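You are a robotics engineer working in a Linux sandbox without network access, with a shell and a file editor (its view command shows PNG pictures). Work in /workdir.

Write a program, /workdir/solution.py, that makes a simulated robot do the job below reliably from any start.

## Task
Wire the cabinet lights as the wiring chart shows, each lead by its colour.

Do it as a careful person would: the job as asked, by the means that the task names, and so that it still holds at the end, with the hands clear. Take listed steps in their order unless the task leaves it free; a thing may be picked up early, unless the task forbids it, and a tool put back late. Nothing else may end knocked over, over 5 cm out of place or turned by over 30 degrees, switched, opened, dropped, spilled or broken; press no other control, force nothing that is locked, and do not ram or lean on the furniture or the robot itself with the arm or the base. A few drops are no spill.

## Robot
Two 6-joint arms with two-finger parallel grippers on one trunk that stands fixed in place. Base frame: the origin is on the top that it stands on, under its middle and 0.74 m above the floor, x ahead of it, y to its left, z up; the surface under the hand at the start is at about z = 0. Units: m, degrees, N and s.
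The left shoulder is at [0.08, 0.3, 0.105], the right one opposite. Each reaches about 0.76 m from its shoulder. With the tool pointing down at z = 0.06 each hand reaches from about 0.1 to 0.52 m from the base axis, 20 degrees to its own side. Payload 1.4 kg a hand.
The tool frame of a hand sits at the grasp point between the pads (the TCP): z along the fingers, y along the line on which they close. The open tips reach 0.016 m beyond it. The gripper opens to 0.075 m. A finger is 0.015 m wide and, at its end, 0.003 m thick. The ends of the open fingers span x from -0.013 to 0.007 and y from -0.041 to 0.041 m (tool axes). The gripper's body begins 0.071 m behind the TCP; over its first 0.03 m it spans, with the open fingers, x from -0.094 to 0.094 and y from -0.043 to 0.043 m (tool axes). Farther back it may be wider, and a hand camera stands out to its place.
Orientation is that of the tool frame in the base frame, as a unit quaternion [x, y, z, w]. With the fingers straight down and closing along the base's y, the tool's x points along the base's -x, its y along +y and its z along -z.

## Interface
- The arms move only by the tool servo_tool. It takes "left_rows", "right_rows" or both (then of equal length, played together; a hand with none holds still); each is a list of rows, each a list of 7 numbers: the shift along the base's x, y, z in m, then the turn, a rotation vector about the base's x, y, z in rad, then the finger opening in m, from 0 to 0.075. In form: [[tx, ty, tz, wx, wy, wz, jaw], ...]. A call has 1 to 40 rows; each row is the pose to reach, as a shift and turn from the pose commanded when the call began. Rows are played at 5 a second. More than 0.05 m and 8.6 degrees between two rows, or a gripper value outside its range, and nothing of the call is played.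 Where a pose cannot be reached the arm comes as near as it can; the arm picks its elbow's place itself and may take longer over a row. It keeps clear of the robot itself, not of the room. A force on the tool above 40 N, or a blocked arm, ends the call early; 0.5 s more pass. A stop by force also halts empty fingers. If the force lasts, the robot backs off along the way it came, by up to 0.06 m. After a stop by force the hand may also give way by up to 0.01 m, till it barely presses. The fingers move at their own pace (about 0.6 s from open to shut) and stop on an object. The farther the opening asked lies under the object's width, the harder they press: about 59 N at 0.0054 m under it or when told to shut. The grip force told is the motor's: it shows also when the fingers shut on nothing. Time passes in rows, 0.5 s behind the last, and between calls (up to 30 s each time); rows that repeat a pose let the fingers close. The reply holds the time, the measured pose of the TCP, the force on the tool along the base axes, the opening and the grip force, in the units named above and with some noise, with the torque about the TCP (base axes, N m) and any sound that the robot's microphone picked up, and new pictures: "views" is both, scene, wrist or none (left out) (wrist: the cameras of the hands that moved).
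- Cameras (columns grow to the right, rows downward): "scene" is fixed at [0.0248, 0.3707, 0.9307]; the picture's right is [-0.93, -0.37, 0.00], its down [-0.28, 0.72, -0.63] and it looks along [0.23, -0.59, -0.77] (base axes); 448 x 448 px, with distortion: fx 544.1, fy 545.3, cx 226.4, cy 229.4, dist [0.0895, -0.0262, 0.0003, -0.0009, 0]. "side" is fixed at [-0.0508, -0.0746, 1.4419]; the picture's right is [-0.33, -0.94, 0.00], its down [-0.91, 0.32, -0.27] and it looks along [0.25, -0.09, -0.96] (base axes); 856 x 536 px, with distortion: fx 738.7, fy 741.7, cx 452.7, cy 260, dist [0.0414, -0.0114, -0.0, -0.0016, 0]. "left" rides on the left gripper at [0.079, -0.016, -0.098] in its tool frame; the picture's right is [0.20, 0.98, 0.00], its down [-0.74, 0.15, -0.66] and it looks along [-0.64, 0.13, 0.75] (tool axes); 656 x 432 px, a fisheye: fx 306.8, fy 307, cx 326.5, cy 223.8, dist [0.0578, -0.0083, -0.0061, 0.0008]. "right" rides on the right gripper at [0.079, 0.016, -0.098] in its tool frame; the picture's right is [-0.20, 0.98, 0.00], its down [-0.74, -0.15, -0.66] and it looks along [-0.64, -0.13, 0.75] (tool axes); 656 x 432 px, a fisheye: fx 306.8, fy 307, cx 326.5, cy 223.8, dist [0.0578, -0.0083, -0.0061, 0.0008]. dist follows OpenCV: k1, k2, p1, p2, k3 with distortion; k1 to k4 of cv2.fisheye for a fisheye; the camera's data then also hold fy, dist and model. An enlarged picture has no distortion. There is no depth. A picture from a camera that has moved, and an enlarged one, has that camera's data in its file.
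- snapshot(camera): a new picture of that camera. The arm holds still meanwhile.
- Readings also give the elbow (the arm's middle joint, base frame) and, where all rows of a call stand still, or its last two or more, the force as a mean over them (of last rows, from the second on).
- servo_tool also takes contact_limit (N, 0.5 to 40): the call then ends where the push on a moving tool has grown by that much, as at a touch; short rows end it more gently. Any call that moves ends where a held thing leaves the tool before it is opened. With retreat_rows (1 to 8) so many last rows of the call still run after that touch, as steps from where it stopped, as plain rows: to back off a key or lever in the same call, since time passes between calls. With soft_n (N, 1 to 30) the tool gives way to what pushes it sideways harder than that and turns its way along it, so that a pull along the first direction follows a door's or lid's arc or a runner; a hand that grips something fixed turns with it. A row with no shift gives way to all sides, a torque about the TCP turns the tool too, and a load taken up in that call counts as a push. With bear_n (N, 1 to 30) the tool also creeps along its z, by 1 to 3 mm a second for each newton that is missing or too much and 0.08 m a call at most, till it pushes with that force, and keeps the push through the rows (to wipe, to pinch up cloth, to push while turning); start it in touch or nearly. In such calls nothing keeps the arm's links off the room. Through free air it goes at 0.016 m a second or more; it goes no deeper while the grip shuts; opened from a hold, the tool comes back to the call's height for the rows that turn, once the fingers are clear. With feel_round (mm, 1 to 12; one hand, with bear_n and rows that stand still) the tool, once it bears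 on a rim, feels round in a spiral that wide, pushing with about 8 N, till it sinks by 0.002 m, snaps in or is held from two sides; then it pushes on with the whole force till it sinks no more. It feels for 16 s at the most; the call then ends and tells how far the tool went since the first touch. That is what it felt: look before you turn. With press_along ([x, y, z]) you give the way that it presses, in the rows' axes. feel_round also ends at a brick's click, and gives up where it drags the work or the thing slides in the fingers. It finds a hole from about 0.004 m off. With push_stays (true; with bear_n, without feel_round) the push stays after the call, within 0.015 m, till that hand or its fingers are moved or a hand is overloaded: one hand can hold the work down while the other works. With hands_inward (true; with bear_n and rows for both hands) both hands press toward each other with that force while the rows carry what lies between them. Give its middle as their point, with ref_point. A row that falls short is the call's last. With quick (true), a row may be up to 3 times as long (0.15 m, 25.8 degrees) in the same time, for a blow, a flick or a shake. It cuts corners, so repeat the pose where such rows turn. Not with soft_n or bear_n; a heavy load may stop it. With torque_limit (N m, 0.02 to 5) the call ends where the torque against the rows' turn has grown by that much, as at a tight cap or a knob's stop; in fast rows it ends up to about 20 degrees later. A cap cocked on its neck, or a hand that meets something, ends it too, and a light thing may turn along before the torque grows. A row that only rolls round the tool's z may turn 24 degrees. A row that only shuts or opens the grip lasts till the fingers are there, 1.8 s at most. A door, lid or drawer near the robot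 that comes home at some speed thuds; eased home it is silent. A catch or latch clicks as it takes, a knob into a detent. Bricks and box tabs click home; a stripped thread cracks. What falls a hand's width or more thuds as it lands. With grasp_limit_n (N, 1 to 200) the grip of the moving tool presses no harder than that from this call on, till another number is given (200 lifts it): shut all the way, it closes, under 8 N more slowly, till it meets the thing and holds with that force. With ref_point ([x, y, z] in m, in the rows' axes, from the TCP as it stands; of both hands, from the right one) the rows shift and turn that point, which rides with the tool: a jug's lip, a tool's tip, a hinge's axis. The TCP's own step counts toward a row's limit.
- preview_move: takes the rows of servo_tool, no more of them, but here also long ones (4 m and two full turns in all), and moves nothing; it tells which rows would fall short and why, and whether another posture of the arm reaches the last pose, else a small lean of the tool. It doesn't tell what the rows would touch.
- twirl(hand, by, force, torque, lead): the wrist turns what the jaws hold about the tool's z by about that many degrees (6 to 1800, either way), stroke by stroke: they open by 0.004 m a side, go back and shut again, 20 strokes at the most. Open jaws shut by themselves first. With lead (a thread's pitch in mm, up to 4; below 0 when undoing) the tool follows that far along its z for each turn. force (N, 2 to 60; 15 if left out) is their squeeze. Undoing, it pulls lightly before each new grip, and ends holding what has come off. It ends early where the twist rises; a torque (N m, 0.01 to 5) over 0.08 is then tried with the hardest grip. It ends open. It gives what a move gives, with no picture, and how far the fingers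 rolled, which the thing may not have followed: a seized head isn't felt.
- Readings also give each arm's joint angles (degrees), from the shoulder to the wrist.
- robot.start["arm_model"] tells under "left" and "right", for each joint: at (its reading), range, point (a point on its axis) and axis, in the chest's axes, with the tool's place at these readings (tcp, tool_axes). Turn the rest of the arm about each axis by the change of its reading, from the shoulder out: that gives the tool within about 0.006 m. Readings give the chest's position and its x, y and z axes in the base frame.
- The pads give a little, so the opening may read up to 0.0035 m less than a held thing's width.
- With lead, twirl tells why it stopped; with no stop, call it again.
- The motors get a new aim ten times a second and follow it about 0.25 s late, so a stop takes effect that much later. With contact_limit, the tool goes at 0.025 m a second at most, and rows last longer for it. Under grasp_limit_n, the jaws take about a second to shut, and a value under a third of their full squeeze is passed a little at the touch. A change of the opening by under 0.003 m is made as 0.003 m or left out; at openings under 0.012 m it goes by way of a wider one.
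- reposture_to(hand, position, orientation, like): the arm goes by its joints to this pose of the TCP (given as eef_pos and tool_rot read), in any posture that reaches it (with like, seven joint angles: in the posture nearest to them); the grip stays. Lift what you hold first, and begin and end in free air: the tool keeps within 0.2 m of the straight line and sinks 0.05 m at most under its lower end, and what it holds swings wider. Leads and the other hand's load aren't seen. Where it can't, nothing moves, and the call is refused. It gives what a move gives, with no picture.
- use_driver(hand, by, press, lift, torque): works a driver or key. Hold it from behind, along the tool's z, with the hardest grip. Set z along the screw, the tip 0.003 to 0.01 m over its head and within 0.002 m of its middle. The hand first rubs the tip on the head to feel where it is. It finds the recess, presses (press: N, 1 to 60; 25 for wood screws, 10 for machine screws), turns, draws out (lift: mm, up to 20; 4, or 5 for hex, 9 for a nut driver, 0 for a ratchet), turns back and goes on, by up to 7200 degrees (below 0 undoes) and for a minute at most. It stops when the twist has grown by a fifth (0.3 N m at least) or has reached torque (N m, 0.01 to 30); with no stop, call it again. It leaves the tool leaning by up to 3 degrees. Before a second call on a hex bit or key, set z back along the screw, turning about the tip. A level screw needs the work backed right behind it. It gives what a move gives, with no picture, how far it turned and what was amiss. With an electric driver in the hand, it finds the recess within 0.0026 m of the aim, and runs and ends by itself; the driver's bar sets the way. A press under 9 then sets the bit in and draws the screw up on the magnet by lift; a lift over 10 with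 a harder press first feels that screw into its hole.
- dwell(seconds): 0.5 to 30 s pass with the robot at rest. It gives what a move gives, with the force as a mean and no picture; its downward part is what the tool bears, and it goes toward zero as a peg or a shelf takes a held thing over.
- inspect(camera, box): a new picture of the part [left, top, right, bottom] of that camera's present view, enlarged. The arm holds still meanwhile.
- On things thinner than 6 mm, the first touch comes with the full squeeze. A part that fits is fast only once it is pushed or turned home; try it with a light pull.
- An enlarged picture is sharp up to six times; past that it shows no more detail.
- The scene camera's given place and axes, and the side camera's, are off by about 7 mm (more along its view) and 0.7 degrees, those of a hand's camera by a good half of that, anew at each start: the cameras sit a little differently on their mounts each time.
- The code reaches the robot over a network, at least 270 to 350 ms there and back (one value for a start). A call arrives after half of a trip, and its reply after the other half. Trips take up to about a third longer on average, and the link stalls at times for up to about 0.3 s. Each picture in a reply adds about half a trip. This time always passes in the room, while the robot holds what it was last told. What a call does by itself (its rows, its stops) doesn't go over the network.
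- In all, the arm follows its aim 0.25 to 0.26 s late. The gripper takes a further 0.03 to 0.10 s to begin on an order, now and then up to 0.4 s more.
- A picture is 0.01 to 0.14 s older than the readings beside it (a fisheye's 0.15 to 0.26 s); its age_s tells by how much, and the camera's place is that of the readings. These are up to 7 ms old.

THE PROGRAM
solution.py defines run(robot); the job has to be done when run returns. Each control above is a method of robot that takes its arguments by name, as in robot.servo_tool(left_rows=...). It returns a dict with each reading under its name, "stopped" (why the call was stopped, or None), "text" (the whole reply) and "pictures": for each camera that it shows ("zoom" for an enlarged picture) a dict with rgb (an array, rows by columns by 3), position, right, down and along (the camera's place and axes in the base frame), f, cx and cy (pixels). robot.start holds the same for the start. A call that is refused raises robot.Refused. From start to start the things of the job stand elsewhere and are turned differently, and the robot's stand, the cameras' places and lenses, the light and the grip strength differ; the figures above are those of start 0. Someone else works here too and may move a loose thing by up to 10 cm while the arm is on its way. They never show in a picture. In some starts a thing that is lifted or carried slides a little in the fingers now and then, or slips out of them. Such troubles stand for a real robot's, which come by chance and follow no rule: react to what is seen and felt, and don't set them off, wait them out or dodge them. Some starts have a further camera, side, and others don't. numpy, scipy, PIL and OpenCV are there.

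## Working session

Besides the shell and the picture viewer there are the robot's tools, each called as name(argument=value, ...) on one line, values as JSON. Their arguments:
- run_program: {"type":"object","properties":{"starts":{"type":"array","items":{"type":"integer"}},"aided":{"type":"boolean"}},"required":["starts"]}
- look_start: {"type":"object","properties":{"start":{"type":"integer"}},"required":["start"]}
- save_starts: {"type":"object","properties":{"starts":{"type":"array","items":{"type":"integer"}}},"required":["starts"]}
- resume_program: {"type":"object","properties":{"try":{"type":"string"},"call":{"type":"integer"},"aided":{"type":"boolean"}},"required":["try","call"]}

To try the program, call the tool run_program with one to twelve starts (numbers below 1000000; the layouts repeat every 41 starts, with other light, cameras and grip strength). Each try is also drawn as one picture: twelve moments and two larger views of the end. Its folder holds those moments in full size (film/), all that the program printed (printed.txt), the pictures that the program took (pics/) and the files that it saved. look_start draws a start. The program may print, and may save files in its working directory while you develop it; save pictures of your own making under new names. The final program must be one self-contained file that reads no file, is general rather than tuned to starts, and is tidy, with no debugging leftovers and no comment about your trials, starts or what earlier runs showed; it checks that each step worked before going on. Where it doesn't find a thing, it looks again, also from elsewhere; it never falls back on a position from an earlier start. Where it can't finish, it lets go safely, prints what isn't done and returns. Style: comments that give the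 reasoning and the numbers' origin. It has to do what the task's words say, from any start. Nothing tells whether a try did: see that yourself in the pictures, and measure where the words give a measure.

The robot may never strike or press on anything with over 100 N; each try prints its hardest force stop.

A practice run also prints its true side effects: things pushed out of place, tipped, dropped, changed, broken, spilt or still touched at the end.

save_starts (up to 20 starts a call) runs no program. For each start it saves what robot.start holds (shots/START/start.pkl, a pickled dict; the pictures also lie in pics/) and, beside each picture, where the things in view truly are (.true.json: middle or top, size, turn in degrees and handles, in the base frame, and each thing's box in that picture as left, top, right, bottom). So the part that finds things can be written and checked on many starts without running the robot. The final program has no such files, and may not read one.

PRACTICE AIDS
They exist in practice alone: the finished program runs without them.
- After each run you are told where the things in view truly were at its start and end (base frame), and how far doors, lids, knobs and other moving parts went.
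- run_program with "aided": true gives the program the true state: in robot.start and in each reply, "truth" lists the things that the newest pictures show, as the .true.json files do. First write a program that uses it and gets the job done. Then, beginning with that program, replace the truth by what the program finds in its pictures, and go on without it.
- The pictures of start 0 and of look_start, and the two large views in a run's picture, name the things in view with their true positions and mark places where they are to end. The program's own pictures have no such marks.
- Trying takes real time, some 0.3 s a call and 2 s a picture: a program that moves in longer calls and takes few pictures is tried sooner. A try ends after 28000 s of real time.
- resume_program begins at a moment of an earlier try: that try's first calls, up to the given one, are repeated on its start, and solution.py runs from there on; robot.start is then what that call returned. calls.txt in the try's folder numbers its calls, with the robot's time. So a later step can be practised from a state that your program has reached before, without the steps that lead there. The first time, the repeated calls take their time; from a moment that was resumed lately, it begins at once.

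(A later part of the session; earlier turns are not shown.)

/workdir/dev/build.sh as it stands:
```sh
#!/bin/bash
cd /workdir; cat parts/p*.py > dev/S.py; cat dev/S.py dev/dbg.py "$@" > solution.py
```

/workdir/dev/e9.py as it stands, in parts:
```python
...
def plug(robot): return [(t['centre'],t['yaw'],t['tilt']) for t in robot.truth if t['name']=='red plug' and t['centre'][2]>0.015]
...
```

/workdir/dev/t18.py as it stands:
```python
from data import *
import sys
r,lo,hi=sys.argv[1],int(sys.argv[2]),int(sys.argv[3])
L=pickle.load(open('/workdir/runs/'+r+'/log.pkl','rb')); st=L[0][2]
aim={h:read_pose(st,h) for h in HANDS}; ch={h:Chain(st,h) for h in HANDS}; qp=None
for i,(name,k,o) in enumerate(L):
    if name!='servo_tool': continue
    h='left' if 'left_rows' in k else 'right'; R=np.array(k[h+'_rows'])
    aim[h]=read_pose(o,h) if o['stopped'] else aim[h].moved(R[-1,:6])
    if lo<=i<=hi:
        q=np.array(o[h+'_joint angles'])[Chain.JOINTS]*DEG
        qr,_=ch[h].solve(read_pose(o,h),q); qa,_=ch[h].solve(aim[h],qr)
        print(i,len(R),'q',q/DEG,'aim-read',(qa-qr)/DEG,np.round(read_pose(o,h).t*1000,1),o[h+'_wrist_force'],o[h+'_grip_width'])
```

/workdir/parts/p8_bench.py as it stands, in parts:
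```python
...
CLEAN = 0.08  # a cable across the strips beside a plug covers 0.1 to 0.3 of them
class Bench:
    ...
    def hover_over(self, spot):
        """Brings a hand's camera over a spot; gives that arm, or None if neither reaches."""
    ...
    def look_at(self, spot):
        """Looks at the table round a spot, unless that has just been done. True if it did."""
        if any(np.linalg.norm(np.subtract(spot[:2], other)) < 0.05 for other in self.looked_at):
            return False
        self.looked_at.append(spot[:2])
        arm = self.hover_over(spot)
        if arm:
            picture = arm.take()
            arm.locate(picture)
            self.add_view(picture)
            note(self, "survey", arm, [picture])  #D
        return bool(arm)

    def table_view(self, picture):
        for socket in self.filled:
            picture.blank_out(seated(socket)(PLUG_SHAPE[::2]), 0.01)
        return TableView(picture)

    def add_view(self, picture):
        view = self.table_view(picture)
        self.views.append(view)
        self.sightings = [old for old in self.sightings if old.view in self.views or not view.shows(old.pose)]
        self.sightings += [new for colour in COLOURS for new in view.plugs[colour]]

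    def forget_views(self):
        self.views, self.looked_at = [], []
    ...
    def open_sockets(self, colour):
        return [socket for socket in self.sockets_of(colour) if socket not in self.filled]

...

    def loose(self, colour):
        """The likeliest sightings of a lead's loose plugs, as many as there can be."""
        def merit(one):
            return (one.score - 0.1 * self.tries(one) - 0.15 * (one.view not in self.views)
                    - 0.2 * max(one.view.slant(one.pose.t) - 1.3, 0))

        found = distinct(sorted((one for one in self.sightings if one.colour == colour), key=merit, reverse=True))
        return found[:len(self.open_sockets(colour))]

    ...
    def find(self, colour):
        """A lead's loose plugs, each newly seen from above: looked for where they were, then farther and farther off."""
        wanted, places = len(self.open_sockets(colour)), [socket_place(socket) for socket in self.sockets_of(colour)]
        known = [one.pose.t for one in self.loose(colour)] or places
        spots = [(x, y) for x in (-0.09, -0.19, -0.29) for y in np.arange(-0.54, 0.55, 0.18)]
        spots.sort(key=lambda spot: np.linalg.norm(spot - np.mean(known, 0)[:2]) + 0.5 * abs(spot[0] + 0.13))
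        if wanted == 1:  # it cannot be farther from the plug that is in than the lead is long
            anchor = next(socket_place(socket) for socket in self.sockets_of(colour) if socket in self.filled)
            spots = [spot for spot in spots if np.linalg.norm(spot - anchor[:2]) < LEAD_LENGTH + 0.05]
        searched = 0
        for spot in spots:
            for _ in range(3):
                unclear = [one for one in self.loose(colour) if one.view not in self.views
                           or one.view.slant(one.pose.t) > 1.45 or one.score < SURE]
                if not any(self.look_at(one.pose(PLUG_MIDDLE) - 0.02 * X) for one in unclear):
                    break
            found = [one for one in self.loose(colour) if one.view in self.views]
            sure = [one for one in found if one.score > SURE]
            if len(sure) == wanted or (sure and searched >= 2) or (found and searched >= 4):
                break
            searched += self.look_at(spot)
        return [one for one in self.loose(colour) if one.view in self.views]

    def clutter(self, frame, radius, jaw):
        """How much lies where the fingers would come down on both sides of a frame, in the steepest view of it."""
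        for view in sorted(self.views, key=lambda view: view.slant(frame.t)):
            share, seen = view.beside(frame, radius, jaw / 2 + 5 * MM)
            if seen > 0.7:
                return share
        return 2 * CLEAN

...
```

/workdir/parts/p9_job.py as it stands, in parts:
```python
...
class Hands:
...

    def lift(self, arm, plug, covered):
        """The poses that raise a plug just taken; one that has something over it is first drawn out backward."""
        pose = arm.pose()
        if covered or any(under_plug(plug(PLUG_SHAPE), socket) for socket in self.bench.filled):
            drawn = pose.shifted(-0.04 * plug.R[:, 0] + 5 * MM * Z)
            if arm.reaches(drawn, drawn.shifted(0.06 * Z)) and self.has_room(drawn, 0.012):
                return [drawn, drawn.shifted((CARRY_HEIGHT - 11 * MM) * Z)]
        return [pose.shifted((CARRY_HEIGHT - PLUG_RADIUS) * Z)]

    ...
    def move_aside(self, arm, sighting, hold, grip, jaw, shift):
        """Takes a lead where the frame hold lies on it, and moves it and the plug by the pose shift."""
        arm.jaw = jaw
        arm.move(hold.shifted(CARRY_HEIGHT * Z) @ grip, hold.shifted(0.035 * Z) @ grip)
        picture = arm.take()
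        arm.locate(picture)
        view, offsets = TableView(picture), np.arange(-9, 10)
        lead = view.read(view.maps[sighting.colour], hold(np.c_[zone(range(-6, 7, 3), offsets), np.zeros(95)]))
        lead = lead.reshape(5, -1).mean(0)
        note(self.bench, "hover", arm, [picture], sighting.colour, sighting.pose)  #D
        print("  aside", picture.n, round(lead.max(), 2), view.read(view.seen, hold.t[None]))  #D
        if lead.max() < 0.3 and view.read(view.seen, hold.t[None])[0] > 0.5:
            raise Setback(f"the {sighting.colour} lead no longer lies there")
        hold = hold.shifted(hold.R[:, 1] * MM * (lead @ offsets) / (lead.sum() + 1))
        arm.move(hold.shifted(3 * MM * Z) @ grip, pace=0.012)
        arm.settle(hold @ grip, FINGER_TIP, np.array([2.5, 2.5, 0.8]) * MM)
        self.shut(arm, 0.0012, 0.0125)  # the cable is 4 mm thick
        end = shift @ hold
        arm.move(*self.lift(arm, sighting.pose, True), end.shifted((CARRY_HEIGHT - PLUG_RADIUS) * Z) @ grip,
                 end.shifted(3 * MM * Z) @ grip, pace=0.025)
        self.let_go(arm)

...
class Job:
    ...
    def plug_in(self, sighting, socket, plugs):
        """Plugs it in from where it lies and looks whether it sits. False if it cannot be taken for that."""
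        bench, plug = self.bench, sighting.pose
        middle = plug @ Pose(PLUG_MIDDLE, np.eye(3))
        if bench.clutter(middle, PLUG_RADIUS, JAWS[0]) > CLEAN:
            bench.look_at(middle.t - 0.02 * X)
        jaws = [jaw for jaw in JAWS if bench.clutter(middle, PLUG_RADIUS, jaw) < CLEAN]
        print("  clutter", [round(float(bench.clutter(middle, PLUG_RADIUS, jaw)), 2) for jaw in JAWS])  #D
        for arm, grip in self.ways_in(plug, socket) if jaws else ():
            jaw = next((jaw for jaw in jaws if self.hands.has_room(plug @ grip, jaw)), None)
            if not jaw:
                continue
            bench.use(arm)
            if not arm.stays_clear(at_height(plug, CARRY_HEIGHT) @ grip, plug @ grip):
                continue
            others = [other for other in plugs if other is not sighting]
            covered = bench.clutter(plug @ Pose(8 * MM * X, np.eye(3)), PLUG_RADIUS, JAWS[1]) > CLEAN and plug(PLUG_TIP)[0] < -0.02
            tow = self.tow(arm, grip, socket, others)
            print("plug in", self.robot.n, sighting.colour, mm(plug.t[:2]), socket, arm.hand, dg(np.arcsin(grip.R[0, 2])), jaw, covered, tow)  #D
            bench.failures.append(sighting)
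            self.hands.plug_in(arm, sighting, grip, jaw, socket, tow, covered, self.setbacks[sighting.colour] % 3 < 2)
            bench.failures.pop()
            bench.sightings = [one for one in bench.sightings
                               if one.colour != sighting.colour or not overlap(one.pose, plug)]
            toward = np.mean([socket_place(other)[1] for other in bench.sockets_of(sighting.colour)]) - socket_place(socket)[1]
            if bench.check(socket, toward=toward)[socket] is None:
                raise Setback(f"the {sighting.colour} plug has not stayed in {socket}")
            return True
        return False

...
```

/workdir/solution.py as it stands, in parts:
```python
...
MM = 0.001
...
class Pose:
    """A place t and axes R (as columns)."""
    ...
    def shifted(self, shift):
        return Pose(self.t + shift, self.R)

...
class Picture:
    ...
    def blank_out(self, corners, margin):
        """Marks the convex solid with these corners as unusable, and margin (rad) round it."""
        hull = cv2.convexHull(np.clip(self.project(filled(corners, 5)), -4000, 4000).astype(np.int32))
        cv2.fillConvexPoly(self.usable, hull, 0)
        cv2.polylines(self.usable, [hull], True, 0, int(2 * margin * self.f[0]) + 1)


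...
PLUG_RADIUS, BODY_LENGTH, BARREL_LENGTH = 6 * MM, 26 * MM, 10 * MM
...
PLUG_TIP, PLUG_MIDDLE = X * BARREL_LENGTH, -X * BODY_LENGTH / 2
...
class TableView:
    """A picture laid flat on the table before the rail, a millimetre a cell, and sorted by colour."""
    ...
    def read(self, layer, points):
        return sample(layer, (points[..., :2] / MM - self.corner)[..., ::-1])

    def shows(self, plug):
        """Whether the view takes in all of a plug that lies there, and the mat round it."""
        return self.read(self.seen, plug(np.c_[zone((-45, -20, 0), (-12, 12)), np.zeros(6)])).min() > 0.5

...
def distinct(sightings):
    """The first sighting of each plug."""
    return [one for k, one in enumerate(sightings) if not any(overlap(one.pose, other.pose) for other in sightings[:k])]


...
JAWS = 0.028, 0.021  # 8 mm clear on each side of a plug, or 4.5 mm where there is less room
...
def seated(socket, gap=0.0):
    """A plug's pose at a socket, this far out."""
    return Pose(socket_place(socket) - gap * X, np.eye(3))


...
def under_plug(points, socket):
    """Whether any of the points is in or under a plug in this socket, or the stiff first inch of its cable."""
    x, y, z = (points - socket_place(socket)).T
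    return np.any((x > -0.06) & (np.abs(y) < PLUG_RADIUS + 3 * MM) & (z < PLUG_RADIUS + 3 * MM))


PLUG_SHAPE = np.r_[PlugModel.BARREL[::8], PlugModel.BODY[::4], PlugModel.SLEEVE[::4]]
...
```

```bash
cd /workdir && python - <<'E'
f='/workdir/parts/p8_bench.py'; s=open(f).read()
s=s.replace('''    def add_view(self, picture):
        view = self.table_view(picture)
        self.views.append(view)
        self.sightings = [old for old in self.sightings if old.view in self.views or not view.shows(old.pose)]
''','''    def add_view(self, picture):
        for socket in self.filled:
            picture.blank_out(seated(socket)(PLUG_SHAPE[::2]), 0.01)
        view = TableView(picture)
        self.views.append(view)
        self.sightings = [old for old in self.sightings if old.view in self.views or not view.shows(old.pose)]
''')
s=s.replace('''    def table_view(self, picture):
        for socket in self.filled:
            picture.blank_out(seated(socket)(PLUG_SHAPE[::2]), 0.01)
        return TableView(picture)

''','')
s=s.replace('''        self.looked_at.append(spot[:2])
        arm = self.hover_over(spot)
        if arm:''','''        self.looked_at.append(spot[:2])
        self.sightings = [old for old in self.sightings
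                          if old.view in self.views or np.linalg.norm(old.pose.t[:2] - spot[:2]) > 0.05]
        arm = self.hover_over(spot)
        if arm:''')
s=s.replace('''    def loose(self, colour):
        """The likeliest sightings of a lead's loose plugs, as many as there can be."""''','''    def loose(self, colour, fresh=False):
        """The likeliest sightings of a lead's loose plugs, as many as there can be."""''')
s=s.replace('''        found = distinct(sorted((one for one in self.sightings if one.colour == colour), key=merit, reverse=True))
        return found[:len(self.open_sockets(colour))]''','''        found = [one for one in self.sightings if one.colour == colour and (one.view in self.views or not fresh)]
        return distinct(sorted(found, key=merit, reverse=True))[:len(self.open_sockets(colour))]''')
s=s.replace("found = [one for one in self.loose(colour) if one.view in self.views]","found = self.loose(colour, fresh=True)")
s=s.replace("return [one for one in self.loose(colour) if one.view in self.views]","return self.loose(colour, fresh=True)")
open(f,'w').write(s)
f='/workdir/parts/p9_job.py'; s=open(f).read()
s=s.replace('''    def lift(self, arm, plug, covered):
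        """The poses that raise a plug just taken; one that has something over it is first drawn out backward."""
        pose = arm.pose()
        if covered or any(under_plug(plug(PLUG_SHAPE), socket) for socket in self.bench.filled):
            drawn = pose.shifted(-0.04 * plug.R[:, 0] + 5 * MM * Z)''','''    def lift(self, arm, hold, covered):
        """The poses that raise what was just taken at a frame; from under something it is first drawn out backward."""
        pose = arm.pose()
        if covered:
            drawn = pose.shifted(-0.04 * hold.R[:, 0] + 5 * MM * Z)''')
s=s.replace("self.lift(arm, sighting.pose, True)","self.lift(arm, hold, True)")
s=s.replace('''            covered = bench.clutter(plug @ Pose(8 * MM * X, np.eye(3)), PLUG_RADIUS, JAWS[1]) > CLEAN and plug(PLUG_TIP)[0] < -0.02
''','''            covered = (any(under_plug(plug(PLUG_SHAPE), other) for other in bench.filled)
                       or bench.clutter(plug @ Pose(8 * MM * X, np.eye(3)), PLUG_RADIUS, JAWS[1]) > CLEAN)
''')
open(f,'w').write(s)
E
bash dev/build.sh dev/full.py; python -c "import ast;ast.parse(open('/workdir/solution.py').read())"
```

```text
(no output)
```

run_program(starts=[1,0,25,14,16,12], aided=true)

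```text
start 1: the program ran to its end; ended at 838 s after 534 calls; force stops 0; side effects: none; picture: runs/020_start1/film.png
truly, at the start (base frame, m): grey lead middle [0.276, 0.198, 0.002]; grey plug middle [0.388, 0.19, 0.006], turned -120.0 degrees; grey plug middle [0.338, 0.104, 0.006], turned -121.0 degrees; black lead middle [0.2, 0.296, 0.002]; black plug middle [0.296, 0.369, 0.006], turned -69.0 degrees; black plug middle [0.3, 0.269, 0.006], turned -77.0 degrees; white lead middle [0.214, -0.288, 0.002]; white plug middle [0.294, -0.208, 0.006], turned -71.0 degrees; white plug middle [0.326, -0.303, 0.006], turned -71.0 degrees; red lead middle [0.192, -0.064, 0.002]; red plug middle [0.252, 0.031, 0.006], turned -59.0 degrees; red plug middle [0.304, -0.054, 0.006], turned -59.0 degrees; pine offcut middle [0.665, -0.44, 0.01], turned -87.0 degrees; pine offcut middle [0.66, 0.48, 0.01], turned -92.0 degrees; wiring chart middle [0.686, -0.012, 0.133], turned -90.0 degrees
truly, at the end (base frame, m): grey lead middle [0.32, 0.322, 0.011]; grey plug middle [0.427, 0.395, 0.03], turned -90.0 degrees; grey plug middle [0.38, 0.318, 0.009], turned -66.0 degrees; black lead middle [0.337, 0.189, 0.018]; black plug middle [0.427, 0.205, 0.03], turned -91.0 degrees; black plug middle [0.427, 0.106, 0.03], turned -91.0 degrees; white lead middle [0.327, 0.007, 0.015]; white plug middle [0.427, 0.054, 0.03], turned -90.0 degrees; white plug middle [0.427, -0.04, 0.03], turned -89.0 degrees; red lead middle [0.329, -0.249, 0.015]; red plug middle [0.426, -0.18, 0.031], turned -91.0 degrees; red plug middle [0.427, -0.315, 0.03], turned -89.0 degrees; pine offcut middle [0.665, -0.44, 0.01], turned -87.0 degrees; pine offcut middle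 [0.66, 0.48, 0.01], turned -92.0 degrees
done 7 calls 534 setbacks 10
real 1567 cpu 48

start 0: the program ran to its end; ended at 1112 s after 644 calls; force stops 1, the hardest at 68 N; side effects: none; picture: runs/020_start0/film.png
truly, at the start (base frame, m): grey lead middle [0.257, -0.252, 0.003]; grey plug middle [0.336, -0.165, 0.006], turned -64.0 degrees; grey plug middle [0.363, -0.258, 0.006], turned -67.0 degrees; black lead middle [0.191, -0.036, 0.002]; black plug middle [0.253, 0.057, 0.006], turned -60.0 degrees; black plug middle [0.303, -0.029, 0.006], turned -60.0 degrees; white lead middle [0.162, -0.555, 0.002]; white plug middle [0.218, -0.458, 0.006], turned -56.0 degrees; white plug middle [0.273, -0.54, 0.006], turned -56.0 degrees; red lead middle [0.248, -0.353, 0.003]; red plug middle [0.35, -0.324, 0.006], turned -104.0 degrees; red plug middle [0.342, -0.425, 0.006], turned -106.0 degrees; wiring chart middle [0.649, -0.273, 0.133], turned -91.0 degrees; pine offcut middle [0.66, 0.18, 0.01], turned -92.0 degrees
truly, at the end (base frame, m): grey lead middle [0.332, 0.051, 0.02]; grey plug middle [0.427, -0.015, 0.03], turned 90.0 degrees; grey plug middle [0.427, 0.095, 0.03], turned 90.0 degrees; black lead middle [0.327, -0.146, 0.015]; black plug middle [0.427, -0.095, 0.03], turned -90.0 degrees; black plug middle [0.427, -0.194, 0.03], turned -90.0 degrees; white lead middle [0.327, -0.29, 0.014]; white plug middle [0.427, -0.246, 0.03], turned -90.0 degrees; white plug middle [0.427, -0.34, 0.03], turned -90.0 degrees; red lead middle [0.33, -0.541, 0.014]; red plug middle [0.427, -0.48, 0.03], turned -90.0 degrees; red plug middle [0.427, -0.615, 0.03], turned -90.0 degrees; wiring chart middle [0.649, -0.273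, 0.133], turned -91.0 degrees; pine offcut middle [0.66, 0.18, 0.01], turned -92.0 degrees
done 8 calls 644 setbacks 10
real 1936 cpu 58

start 25: the program ran to its end; ended at 673 s after 438 calls; force stops 0; side effects: none; picture: runs/020_start25/film.png
truly, at the start (base frame, m): grey lead middle [0.261, 0.166, 0.002]; grey plug middle [0.371, 0.193, 0.006], turned -103.0 degrees; grey plug middle [0.349, 0.095, 0.006], turned -103.0 degrees; black lead middle [0.17, 0.172, 0.003]; black plug middle [0.255, 0.245, 0.006], turned -76.0 degrees; black plug middle [0.28, 0.148, 0.006], turned -75.0 degrees; white lead middle [0.305, -0.287, 0.002]; white plug middle [0.4, -0.226, 0.006], turned -84.0 degrees; white plug middle [0.411, -0.325, 0.006], turned -84.0 degrees; red lead middle [0.27, 0.029, 0.002]; red plug middle [0.382, 0.018, 0.006], turned -122.0 degrees; red plug middle [0.329, -0.067, 0.006], turned -122.0 degrees; pine offcut middle [0.665, -0.44, 0.01], turned -87.0 degrees; pine offcut middle [0.66, 0.48, 0.01], turned -92.0 degrees; wiring chart middle [0.677, 0.014, 0.133], turned -89.0 degrees
truly, at the end (base frame, m): grey lead middle [0.341, 0.313, 0.013]; grey plug middle [0.427, 0.395, 0.03], turned -90.0 degrees; grey plug middle [0.426, 0.285, 0.031], turned -89.0 degrees; black lead middle [0.329, 0.157, 0.026]; black plug middle [0.427, 0.106, 0.03], turned -90.0 degrees; black plug middle [0.427, 0.205, 0.029], turned 87.0 degrees; white lead middle [0.327, 0.008, 0.016]; white plug middle [0.427, 0.054, 0.031], turned -90.0 degrees; white plug middle [0.427, -0.04, 0.03], turned -90.0 degrees; red lead middle [0.329, -0.246, 0.014]; red plug middle [0.427, -0.18, 0.03], turned -90.0 degrees; red plug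 middle [0.427, -0.315, 0.03], turned -90.0 degrees; pine offcut middle [0.665, -0.44, 0.01], turned -87.0 degrees; pine offcut middle [0.66, 0.48, 0.01], turned -92.0 degrees
done 8 calls 438 setbacks 3
real 1256 cpu 39

start 14: the program ran to its end; ended at 768 s after 493 calls; force stops 0; side effects: none; picture: runs/020_start14/film.png
truly, at the start (base frame, m): grey lead middle [0.313, -0.116, 0.003]; grey plug middle [0.416, -0.069, 0.006], turned -93.0 degrees; grey plug middle [0.411, -0.17, 0.006], turned -93.0 degrees; black lead middle [0.307, -0.063, 0.002]; black plug middle [0.403, -0.006, 0.006], turned -86.0 degrees; black plug middle [0.411, -0.105, 0.006], turned -86.0 degrees; white lead middle [0.287, -0.522, 0.002]; white plug middle [0.4, -0.528, 0.006], turned -120.0 degrees; white plug middle [0.351, -0.615, 0.006], turned -120.0 degrees; red lead middle [0.226, -0.424, 0.002]; red plug middle [0.275, -0.323, 0.006], turned -52.0 degrees; red plug middle [0.337, -0.402, 0.006], turned -52.0 degrees; wiring chart middle [0.656, -0.267, 0.133], turned -92.0 degrees; pine offcut middle [0.66, 0.18, 0.01], turned -92.0 degrees
truly, at the end (base frame, m): grey lead middle [0.327, 0.041, 0.016]; grey plug middle [0.427, 0.095, 0.03], turned -90.0 degrees; grey plug middle [0.427, -0.015, 0.031], turned -91.0 degrees; black lead middle [0.327, -0.141, 0.015]; black plug middle [0.426, -0.095, 0.031], turned -90.0 degrees; black plug middle [0.427, -0.194, 0.03], turned -90.0 degrees; white lead middle [0.309, -0.284, 0.008]; white plug middle [0.427, -0.246, 0.03], turned -90.0 degrees; white plug middle [0.388, -0.344, 0.006], turned -93.0 degrees; red lead middle [0.329, -0.548, 0.015]; red plug middle [0.427, -0.48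, 0.031], turned -90.0 degrees; red plug middle [0.427, -0.615, 0.03], turned -90.0 degrees; wiring chart middle [0.656, -0.267, 0.133], turned -92.0 degrees; pine offcut middle [0.66, 0.18, 0.01], turned -92.0 degrees
done 7 calls 493 setbacks 11
real 1314 cpu 44

start 16: the program ran to its end; ended at 1044 s after 687 calls; force stops 0; side effects: none; picture: runs/020_start16/film.png
truly, at the start (base frame, m): grey lead middle [0.234, 0.074, 0.004]; grey plug middle [0.334, 0.122, 0.006], turned -95.0 degrees; grey plug middle [0.335, 0.023, 0.006], turned -91.0 degrees; black lead middle [0.169, 0.212, 0.002]; black plug middle [0.247, 0.293, 0.006], turned -70.0 degrees; black plug middle [0.281, 0.199, 0.006], turned -70.0 degrees; white lead middle [0.267, -0.296, 0.002]; white plug middle [0.369, -0.248, 0.006], turned -91.0 degrees; white plug middle [0.368, -0.348, 0.006], turned -91.0 degrees; red lead middle [0.289, 0.063, 0.002]; red plug middle [0.401, 0.064, 0.006], turned -116.0 degrees; red plug middle [0.358, -0.027, 0.006], turned -112.0 degrees; pine offcut middle [0.665, -0.44, 0.01], turned -87.0 degrees; pine offcut middle [0.66, 0.48, 0.01], turned -92.0 degrees; wiring chart middle [0.665, 0.025, 0.133], turned -89.0 degrees
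truly, at the end (base frame, m): grey lead middle [0.328, 0.336, 0.016]; grey plug middle [0.427, 0.395, 0.03], turned -89.0 degrees; grey plug middle [0.427, 0.285, 0.031], turned -91.0 degrees; black lead middle [0.327, 0.155, 0.016]; black plug middle [0.427, 0.205, 0.031], turned -90.0 degrees; black plug middle [0.426, 0.106, 0.031], turned -91.0 degrees; white lead middle [0.327, 0.005, 0.015]; white plug middle [0.427, 0.054, 0.03], turned -90.0 degrees; white plug middle [0.427, -0.04, 0.03], turned -89.0 degrees; red lead middle [0.343, -0.211, 0.017]; red plug middle [0.427, -0.18, 0.03], turned -90.0 degrees; red plug middle [0.427, -0.315, 0.03], turned -90.0 degrees; pine offcut middle [0.665, -0.44, 0.01], turned -87.0 degrees; pine offcut middle [0.66, 0.48, 0.01], turned -92.0 degrees
done 8 calls 687 setbacks 4
real 2015 cpu 62

start 12: the program ran to its end; ended at 1084 s after 734 calls; force stops 2, the hardest at 61 N; side effects: none; picture: runs/020_start12/film.png
truly, at the start (base frame, m): grey lead middle [0.277, 0.14, 0.002]; grey plug middle [0.39, 0.136, 0.006], turned -118.0 degrees; grey plug middle [0.343, 0.048, 0.006], turned -118.0 degrees; black lead middle [0.223, 0.354, 0.002]; black plug middle [0.331, 0.385, 0.006], turned -100.0 degrees; black plug middle [0.314, 0.287, 0.006], turned -100.0 degrees; white lead middle [0.16, -0.107, 0.003]; white plug middle [0.273, -0.106, 0.007], turned -116.0 degrees; white plug middle [0.228, -0.196, 0.006], turned -116.0 degrees; red lead middle [0.278, -0.098, 0.002]; red plug middle [0.375, -0.04, 0.006], turned -86.0 degrees; red plug middle [0.383, -0.14, 0.006], turned -86.0 degrees; pine offcut middle [0.665, -0.44, 0.01], turned -87.0 degrees; pine offcut middle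 [0.66, 0.48, 0.01], turned -92.0 degrees; wiring chart middle [0.644, 0.006, 0.133], turned -91.0 degrees
truly, at the end (base frame, m): grey lead middle [0.389, 0.306, 0.03]; grey plug middle [0.427, 0.395, 0.03], turned -90.0 degrees; grey plug middle [0.444, 0.29, 0.019], turned -90.0 degrees; black lead middle [0.357, 0.211, 0.02]; black plug middle [0.426, 0.205, 0.03], turned -89.0 degrees; black plug middle [0.426, 0.107, 0.03], turned -93.0 degrees; white lead middle [0.327, 0.008, 0.015]; white plug middle [0.427, 0.054, 0.03], turned -89.0 degrees; white plug middle [0.427, -0.04, 0.03], turned -90.0 degrees; red lead middle [0.31, -0.27, 0.009]; red plug middle [0.389, -0.226, 0.006], turned -101.0 degrees; red plug middle [0.427, -0.315, 0.03], turned -90.0 degrees; pine offcut middle [0.665, -0.44, 0.01], turned -87.0 degrees; pine offcut middle [0.66, 0.48, 0.01], turned -92.0 degrees
done 6 calls 734 setbacks 9
real 2056 cpu 92
```

```bash
cd /workdir && cat > dev/ev.sh <<'E'
#!/bin/bash
# top-level events of a run
grep -E "^(plug in|aside|SETBACK|Trace)|pop|stop in|UNSEEN|missed|in recov|preview" runs/$1/out.txt | sed -E 's/ +/ /g; s/\.[0-9]+( |\])/\1/g; s/array//; s/the //g; s/; commanded.*//; s/stopped in row//' | cut -c1-${2:-125}
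E
chmod +x dev/ev.sh; for s in 1 14; do echo == $s; dev/ev.sh 020_start$s; done
```

```text
== 1
aside 19 red white [-122 -67] hold -13 0 right 0 10 to 0 [ -97. -115.] -0.0
plug in 33 white [-129 -222] DIMMER OUT right 22 0 False []
plug in 64 white [-130. -242] LONG BAR IN right 22 0 False []
plug in 99 red [ -98 -109. ] SHORT BAR IN right 22 0 False []
SETBACK 109 something is in right hand's way
plug in 116 red [ -97 -108] SHORT BAR IN right 22 0 False []
SETBACK 126 something is in right hand's way
aside 135 grey black [-37 163] hold -13 0 left 0 10 to 0 [-37. 223] -0.0
plug in 152 black [-126 251] DIMMER IN left 22 0 False []
plug in 181 black [-135 342] DRIVER B left 22 0 False []
plug in 214 grey [-39 221] SPOT IN left 22 0 False [([-0 , 0.1395, 0. ])]
plug in 245 grey [-100 163] DRIVER A left 22 0 False []
SETBACK 284 grey plug has not stayed in DRIVER A
plug in 300 grey [ -2 266] DRIVER A left 36 0 True []
SETBACK 302 grey plug no longer lies there
plug in 319 grey [ -2. 267] DRIVER A left 36 0 True []
SETBACK 321 grey plug no longer lies there
aside 338 grey None [ -2 255] hold -33 0 left 0 10 to 0 [-37. 315] -0.0
 text 345 heard: pop
plug in 370 grey [-39 344] DRIVER A left 22 0 False []
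 UNSEEN 375 left 0 6.5
SETBACK 384 grey plug has moved in fingers
plug in 391 grey [-43 275] DRIVER A left 22 0 False []
SETBACK 396 grey plug is not between fingers
aside 402 red None [ -98 -109. ] hold -13 0 right 0 10 to 0 [ -97. -155.] -0.0
plug in 417 red [ -99. -155.] SHORT BAR IN right 22 0 False []
plug in 458 red [-181 -68] LONG BAR LINK right 22 0 False []
plug in 498 grey [-42 274] DRIVER A left 22 0 False []
SETBACK 503 grey plug is not between fingers
aside 508 grey None [-42 274] hold -13 0 left 0 10 to 0 [-37. 304] -0.0
plug in 520 grey [-45 306] DRIVER A left 22 0 False []
SETBACK 522 grey plug no longer lies there
plug in 527 grey [-44 306] DRIVER A left 22 0 False []
SETBACK 532 grey plug is not between fingers
== 14
plug in 24 grey [ -6 211] SPOT IN left 30 0 True []
SETBACK 26 grey plug no longer lies there
plug in 32 white [ -25 -254] DIMMER OUT right 22 0 False []
SETBACK 42 something is in right hand's way
plug in 48 grey [ -6 212] SPOT IN left 30 0 True []
 missed 51 [ 1 -6 3] [-1 -0 -0]
SETBACK 54 grey plug is not between fingers
plug in 60 white [ -24 -254] DIMMER OUT right 22 0 False []
SETBACK 70 something is in right hand's way
aside 78 grey black [-10 214. ] hold -13 0 right 0 22 to 0 [-37. 314.] -0.0
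plug in 91 black [-11 175] DIMMER IN right 22 0 True []
plug in 124 black [-20 281] DRIVER B right 22 0 False []
SETBACK 134 something is in right hand's way
plug in 139 black [-21 281] DRIVER B right 22 0 False []
SETBACK 149 something is in right hand's way
aside 154 black None [-23 281. ] hold -13 0 right 0 22 to 0 [-37. 224] -0.0
plug in 166 black [-35 227] DRIVER B right 22 0 False []
aside 203 white red [ -25 -256] hold -13 0 right 0 10 to 0 [ -37. -156] -0.0
plug in 218 red [ -92 -113] SHORT BAR IN right 22 0 False []
plug in 256 red [-163 -69. ] LONG BAR LINK right 22 0 False []
plug in 295 grey [-46 312] SPOT IN left 22 0 False [([-0 , 0.1395, 0. ])]
plug in 328 grey [-98. 253] DRIVER A left 22 0 False []
plug in 370 white [ -36 -154] DIMMER OUT right 22 0 False [([-0 , 0.1561, 0. ])]
SETBACK 380 something is in right hand's way
plug in 388 white [ -36 -154] DIMMER OUT right 22 0 False [([-0 , 0.1561, 0. ])]
plug in 424 white [-113 -50. ] LONG BAR IN right 22 0 False []
SETBACK 434 something is in right hand's way
plug in 439 white [-112. -50.] LONG BAR IN right 22 0 False []
SETBACK 449 something is in right hand's way
aside 454 white None [-111 -49] hold -13 0 right 0 10 to 0 [-37. -60] -0.0
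plug in 466 white [-35. -63] LONG BAR IN right 22 0 False []
SETBACK 476 something is in right hand's way
plug in 481 white [-34 -63] LONG BAR IN right 22 0 False []
SETBACK 491 something is in right hand's way
```

```bash
cd /workdir && grep -h "settle" runs/020*/out.txt | awk '{print $2}' | sort | uniq -c; grep -B1 -A0 "something is in" runs/020_start14/out.txt | grep settle | head -4; sed -n 1,200p runs/020_start14/out.txt | grep -A4 "^plug in 32" ; python dev/t18.py 020_start14 33 42
```

```text
      2 0
     24 1
     21 2
     11 3
      7 4
     94 5
  settle 5 [ 3.8 -3.3  1.4] [-0.7 -1.4 -0.1]
  settle 5 [ 3.2 -2.8  0.8] [-0.8 -0.8  0.2]
  settle 5 [1.5 3.3 0.1] [ 0.4 -0.5  0. ]
  settle 5 [3.  1.7 0.6] [ 0.4 -0.5 -0.1]
plug in 32 white [ -25.4 -254.2] DIMMER OUT right 22.0 0.028 False []
  hover 34 0.73 [-2.4 -1.5  0.3] -2.9
  low 36 0.72 [0.8 0.3 0.6] [-0.9 -1.6  0.8]
  settle 5 [ 3.8 -3.3  1.4] [-0.7 -1.4 -0.1]
SETBACK 42 something is in the right hand's way
--
plug in 328 grey [-98.  253.7] DRIVER A left 22.0 0.028 False []
  hover 330 0.79 [-3.9  1.2  0.1] 0.5
  low 332 0.6 [0.3 0.1 0.4] [-0.6 -1.2  0.2]
  settle 5 [-0.8  1.   0.7] [-0.3 -0.5  0.2]
  shut 0.011
33 10 q [-34.7  17.6 100.7  37.9  87.7  -9.5] aim-read [ 0.17  0.13  0.18 -0.62  0.66  0.6 ] [ 389.4 -528.6   55.3] [1.0, 0.1, 1.6] 0.0286
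35 6 q [-34.5  18.8 105.5  30.9  89.6  -6.7] aim-read [ 0.16  0.21  0.09 -0.45  0.54  0.55] [ 389.2 -530.7   29.8] [0.0, -0.5, 0.9] 0.0286
38 5 q [-34.   17.9 108.7  27.7  89.9  -6.8] aim-read [-0.07 -0.34  0.64 -2.08  0.3  -0.45] [ 387.3 -527.    22.9] [1.7, -1.5, 3.6] 0.0286
39 4 q [-34.2  17.7 109.   27.3  89.8  -6.9] aim-read [-0.05 -0.12  0.17 -1.52 -0.29 -0.16] [ 387.  -527.4   22.7] [-2.5, 2.2, 3.4] 0.0286
40 4 q [-34.1  18.4 107.9  28.6  89.9  -6.8] aim-read [-0.06  0.36 -0.39 -0.27  0.03 -0.14] [ 387.4 -527.5   22.3] [-4.5, 2.2, 2.8] 0.0286
41 4 q [-34.1  17.6 109.1  27.2  89.8  -6.8] aim-read [-0.06 -0.02  0.14 -1.47 -0.23  0.06] [ 387.3 -527.3   23.1] [1.6, -1.7, 3.4] 0.0286
42 4 q [-34.1  18.2 108.3  28.1  89.9  -6.9] aim-read [-0.11  0.55 -0.66 -0.01 -0.11 -0.3 ] [ 387.2 -527.2   22.4] [-3.0, 2.9, 3.0] 0.0286
```

```bash
cd /workdir && awk '/^plug in 245/,/^SETBACK 284/' runs/020_start1/out.txt | sed -E 's/ +/ /g' | cut -c1-130
```

```text
plug in 245 grey [-100.2 163.1] DRIVER A left 22.0 0.028 False []
 hover 247 0.8 [-7.5 1.9 0.1] 3.0
 low 249 0.39 [ 1.8 -6. -0.1] [ 0.4 0.7 -14. ]
 settle 5 [ 1.3 -1.2 -0.3] [-1.2 -0.6 -1.1]
 shut 0.0111
 held 259 0.74 [2. 0. 0.4] [ 2. -0.1 0.1] [ 0. -0.8 0.3]
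 settle 5 [ 0.9 -2.5 -0.1] [-1.1 -0.9 -0.5]
 push 269 5 () [ 1.6 2.6 -0.2] [ 0.5 0.1 -0. ] T(-32 8 -0.5; -90 88)
 push 270 11 () [ 3.1 1.8 -1. ] [ 0.5 0.2 -0.1] T(-32 8 -1.5; -90 87)
 load 271 [ 1. 3.3 -1.7] [-1.9 1.9 -0.8]
 push 272 5 ((3.5, 0), (-3.5, 0), (0, 0)) [2.9 1.1 0.7] [0.3 0.2 0.1] T(-30 5 0.5; -90 89)
 push 273 5 () [3.3 1.2 0.2] [-0.3 0.2 0.2] T(-30 5 0.5; -90 89)
 push 274 11 () [5.7 1.2 0.3] [-0.3 -0.1 0.3] T(-29 5 0.5; -90 90)
 load 275 [ 3.8 0.6 -0. ] [-1.8 -0.6 -0.3]
 push 276 16 ((0, 0),) [ 8.8 1.3 -0. ] [ 0.1 -0.3 0.1] T(-26 5 0.5; -90 91)
 text 277 heard: snap
 push 277 20 ((0, 0),) [13.8 1. -0.9] [ 0.2 -0.7 0.3] T(-22 5 -0.5; -89 93)
 relax 278 True [10.1 0.1 -1. ] T(-23 5 -0.5; -89 93)
 check 284 DRIVER A 0.0 [-0. 0. -0.] [0. 0. 0.] T(-23 5 -0.5; -89 93)
SETBACK 284 the grey plug has not stayed in DRIVER A
```

```bash
cd /workdir && python dev/t18.py 020_start1 260 268 | cut -c1-170; echo;  python dev/t18.py 020_start1 47 56 | cut -c1-170; grep -n -B1 -A1 "push" runs/020_start1/out.txt | grep settle | cut -c1-70 | head -12
```

```text
260 8 q [  3.8  11.3 112.3  38.4  93.6   4.7] aim-read [-0.18 -0.05 -0.09  0.65  0.23 -0.67] [401.  284.   36.4] [-3.0, -0.5, -0.1] 0.0108
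263 4 q [  3.2  12.4 110.6  39.8  93.4   3.7] aim-read [ 0.13 -0.1   0.14  0.37  0.   -0.63] [403.5 287.9  37.2] [-3.6, 0.0, -1.7] 0.0108
264 4 q [  3.5  13.4 109.3  40.8  94.3   3.9] aim-read [ 0.13 -0.13  0.14  0.37  0.4   0.53] [406.  288.4  37.5] [-3.4, 1.4, 0.1] 0.0108
265 4 q [  3.3  12.8 110.1  40.3  93.7   3.7] aim-read [ 0.02 -0.34  0.29 -0.84 -0.28 -0.6 ] [403.9 288.2  37.6] [3.1, -0.2, 0.1] 0.0108
266 4 q [  3.6  13.1 109.6  40.7  94.4   3.8] aim-read [ 0.11  0.38 -0.49  0.85  0.5   0.61] [405.1 288.1  37.9] [-2.7, 1.4, -1.3] 0.0108
267 4 q [  3.2  12.6 109.9  40.5  93.6   3.7] aim-read [ 0.08 -0.22  0.47 -1.02 -0.29 -0.35] [404.3 288.5  39. ] [3.5, 0.7, 0.4] 0.0108
268 4 q [  3.7  13.1 109.1  41.2  94.5   4.2] aim-read [0.06 0.24 0.17 0.11 0.59 0.43] [405.5 287.3  39.7] [-5.0, 0.3, -0.3] 0.0108

47 4 q [ 47.3  46.4  57.8  61.8 106.   45.6] aim-read [ 0.06  0.61 -0.89  1.07 -0.28 -0.35] [405.6  50.8  42.8] [-4.7, -5.2, -1.6] 0.0108
48 3 q [ 46.9  46.9  56.7  62.3 105.9  45.3] aim-read [ 0.05  0.63 -0.87  1.13 -0.17 -0.46] [408.7  50.7  43.3] [-4.9, -5.1, -1.8] 0.0108
49 3 q [ 47.1  47.1  56.   62.7 106.   45.4] aim-read [-0.01  0.31 -0.41  0.81 -0.07  0.29] [408.3  51.9  44.7] [-4.2, -5.3, -1.1] 0.0108
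50 3 q [ 47.1  47.3  55.5  62.7 106.   45.4] aim-read [-0.05 -0.15  0.59 -0.3  -0.1  -0.26] [409.7  53.   45.6] [0.5, 0.3, 0.3] 0.0108
51 4 q [ 47.1  46.9  57.2  62.  105.9  45.4] aim-read [ 0.05 -0.46  0.25 -0.61 -0.03 -0.02] [407.7  50.6  41.2] [4.4, 5.0, 1.0] 0.0108
52 3 q [ 47.1  47.5  55.7  63.  106.   45.4] aim-read [ 0.01  0.38 -0.57  0.87 -0.06 -0.1 ] [407.9  51.6  42.7] [-4.3, -4.6, -0.9] 0.0108
53 4 q [ 46.6  48.2  54.1  63.3 106.5  45. ] aim-read [-0.19  0.47 -0.66 -1.08  2.92 -0.4 ] [415.6  50.7  44.6] [-8.4, -5.0, 0.1] 0.0108
54 4 q [ 46.3  49.2  52.5  64.  106.8  44.7] aim-read [-0.89  0.89 -1.47 -4.4   6.42 -0.91] [420.2  49.7  44.5] [-14.3, -1.9, 1.8] 0.0108
56 4 q [ 45.7  50.7  49.8  65.  107.   44.1] aim-read [-1.08  0.77 -1.07 -7.64  9.62 -1.03] [427.2  48.5  44.2] [-15.7, 4.3, 6.0] 0.0111
14-  settle 5 [ 0.2 -0.3  1.4] [ 0.3 -0.4 -0.2]
30-  settle 3 [-0.2 -0.2  0. ] [-0.2 -0.  -0.3]
65-  settle 2 [-0.4  0.2  0.1] [0.1 0.  0.1]
81-  settle 2 [-1.1  0.1 -0.2] [ 0.3 -0.   0.2]
98-  settle 1 [-0.6  0.1  0.1] [-0.   0.1 -0. ]
114-  settle 5 [ 0.9 -2.5 -0.1] [-1.1 -0.9 -0.5]
182-  settle 5 [ 0.4 -0.5  0.9] [-0.1 -1.  -0.1]
199-  settle 5 [ 0.8  1.3 -0.2] [ 0.5 -0.6  0.1]
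```

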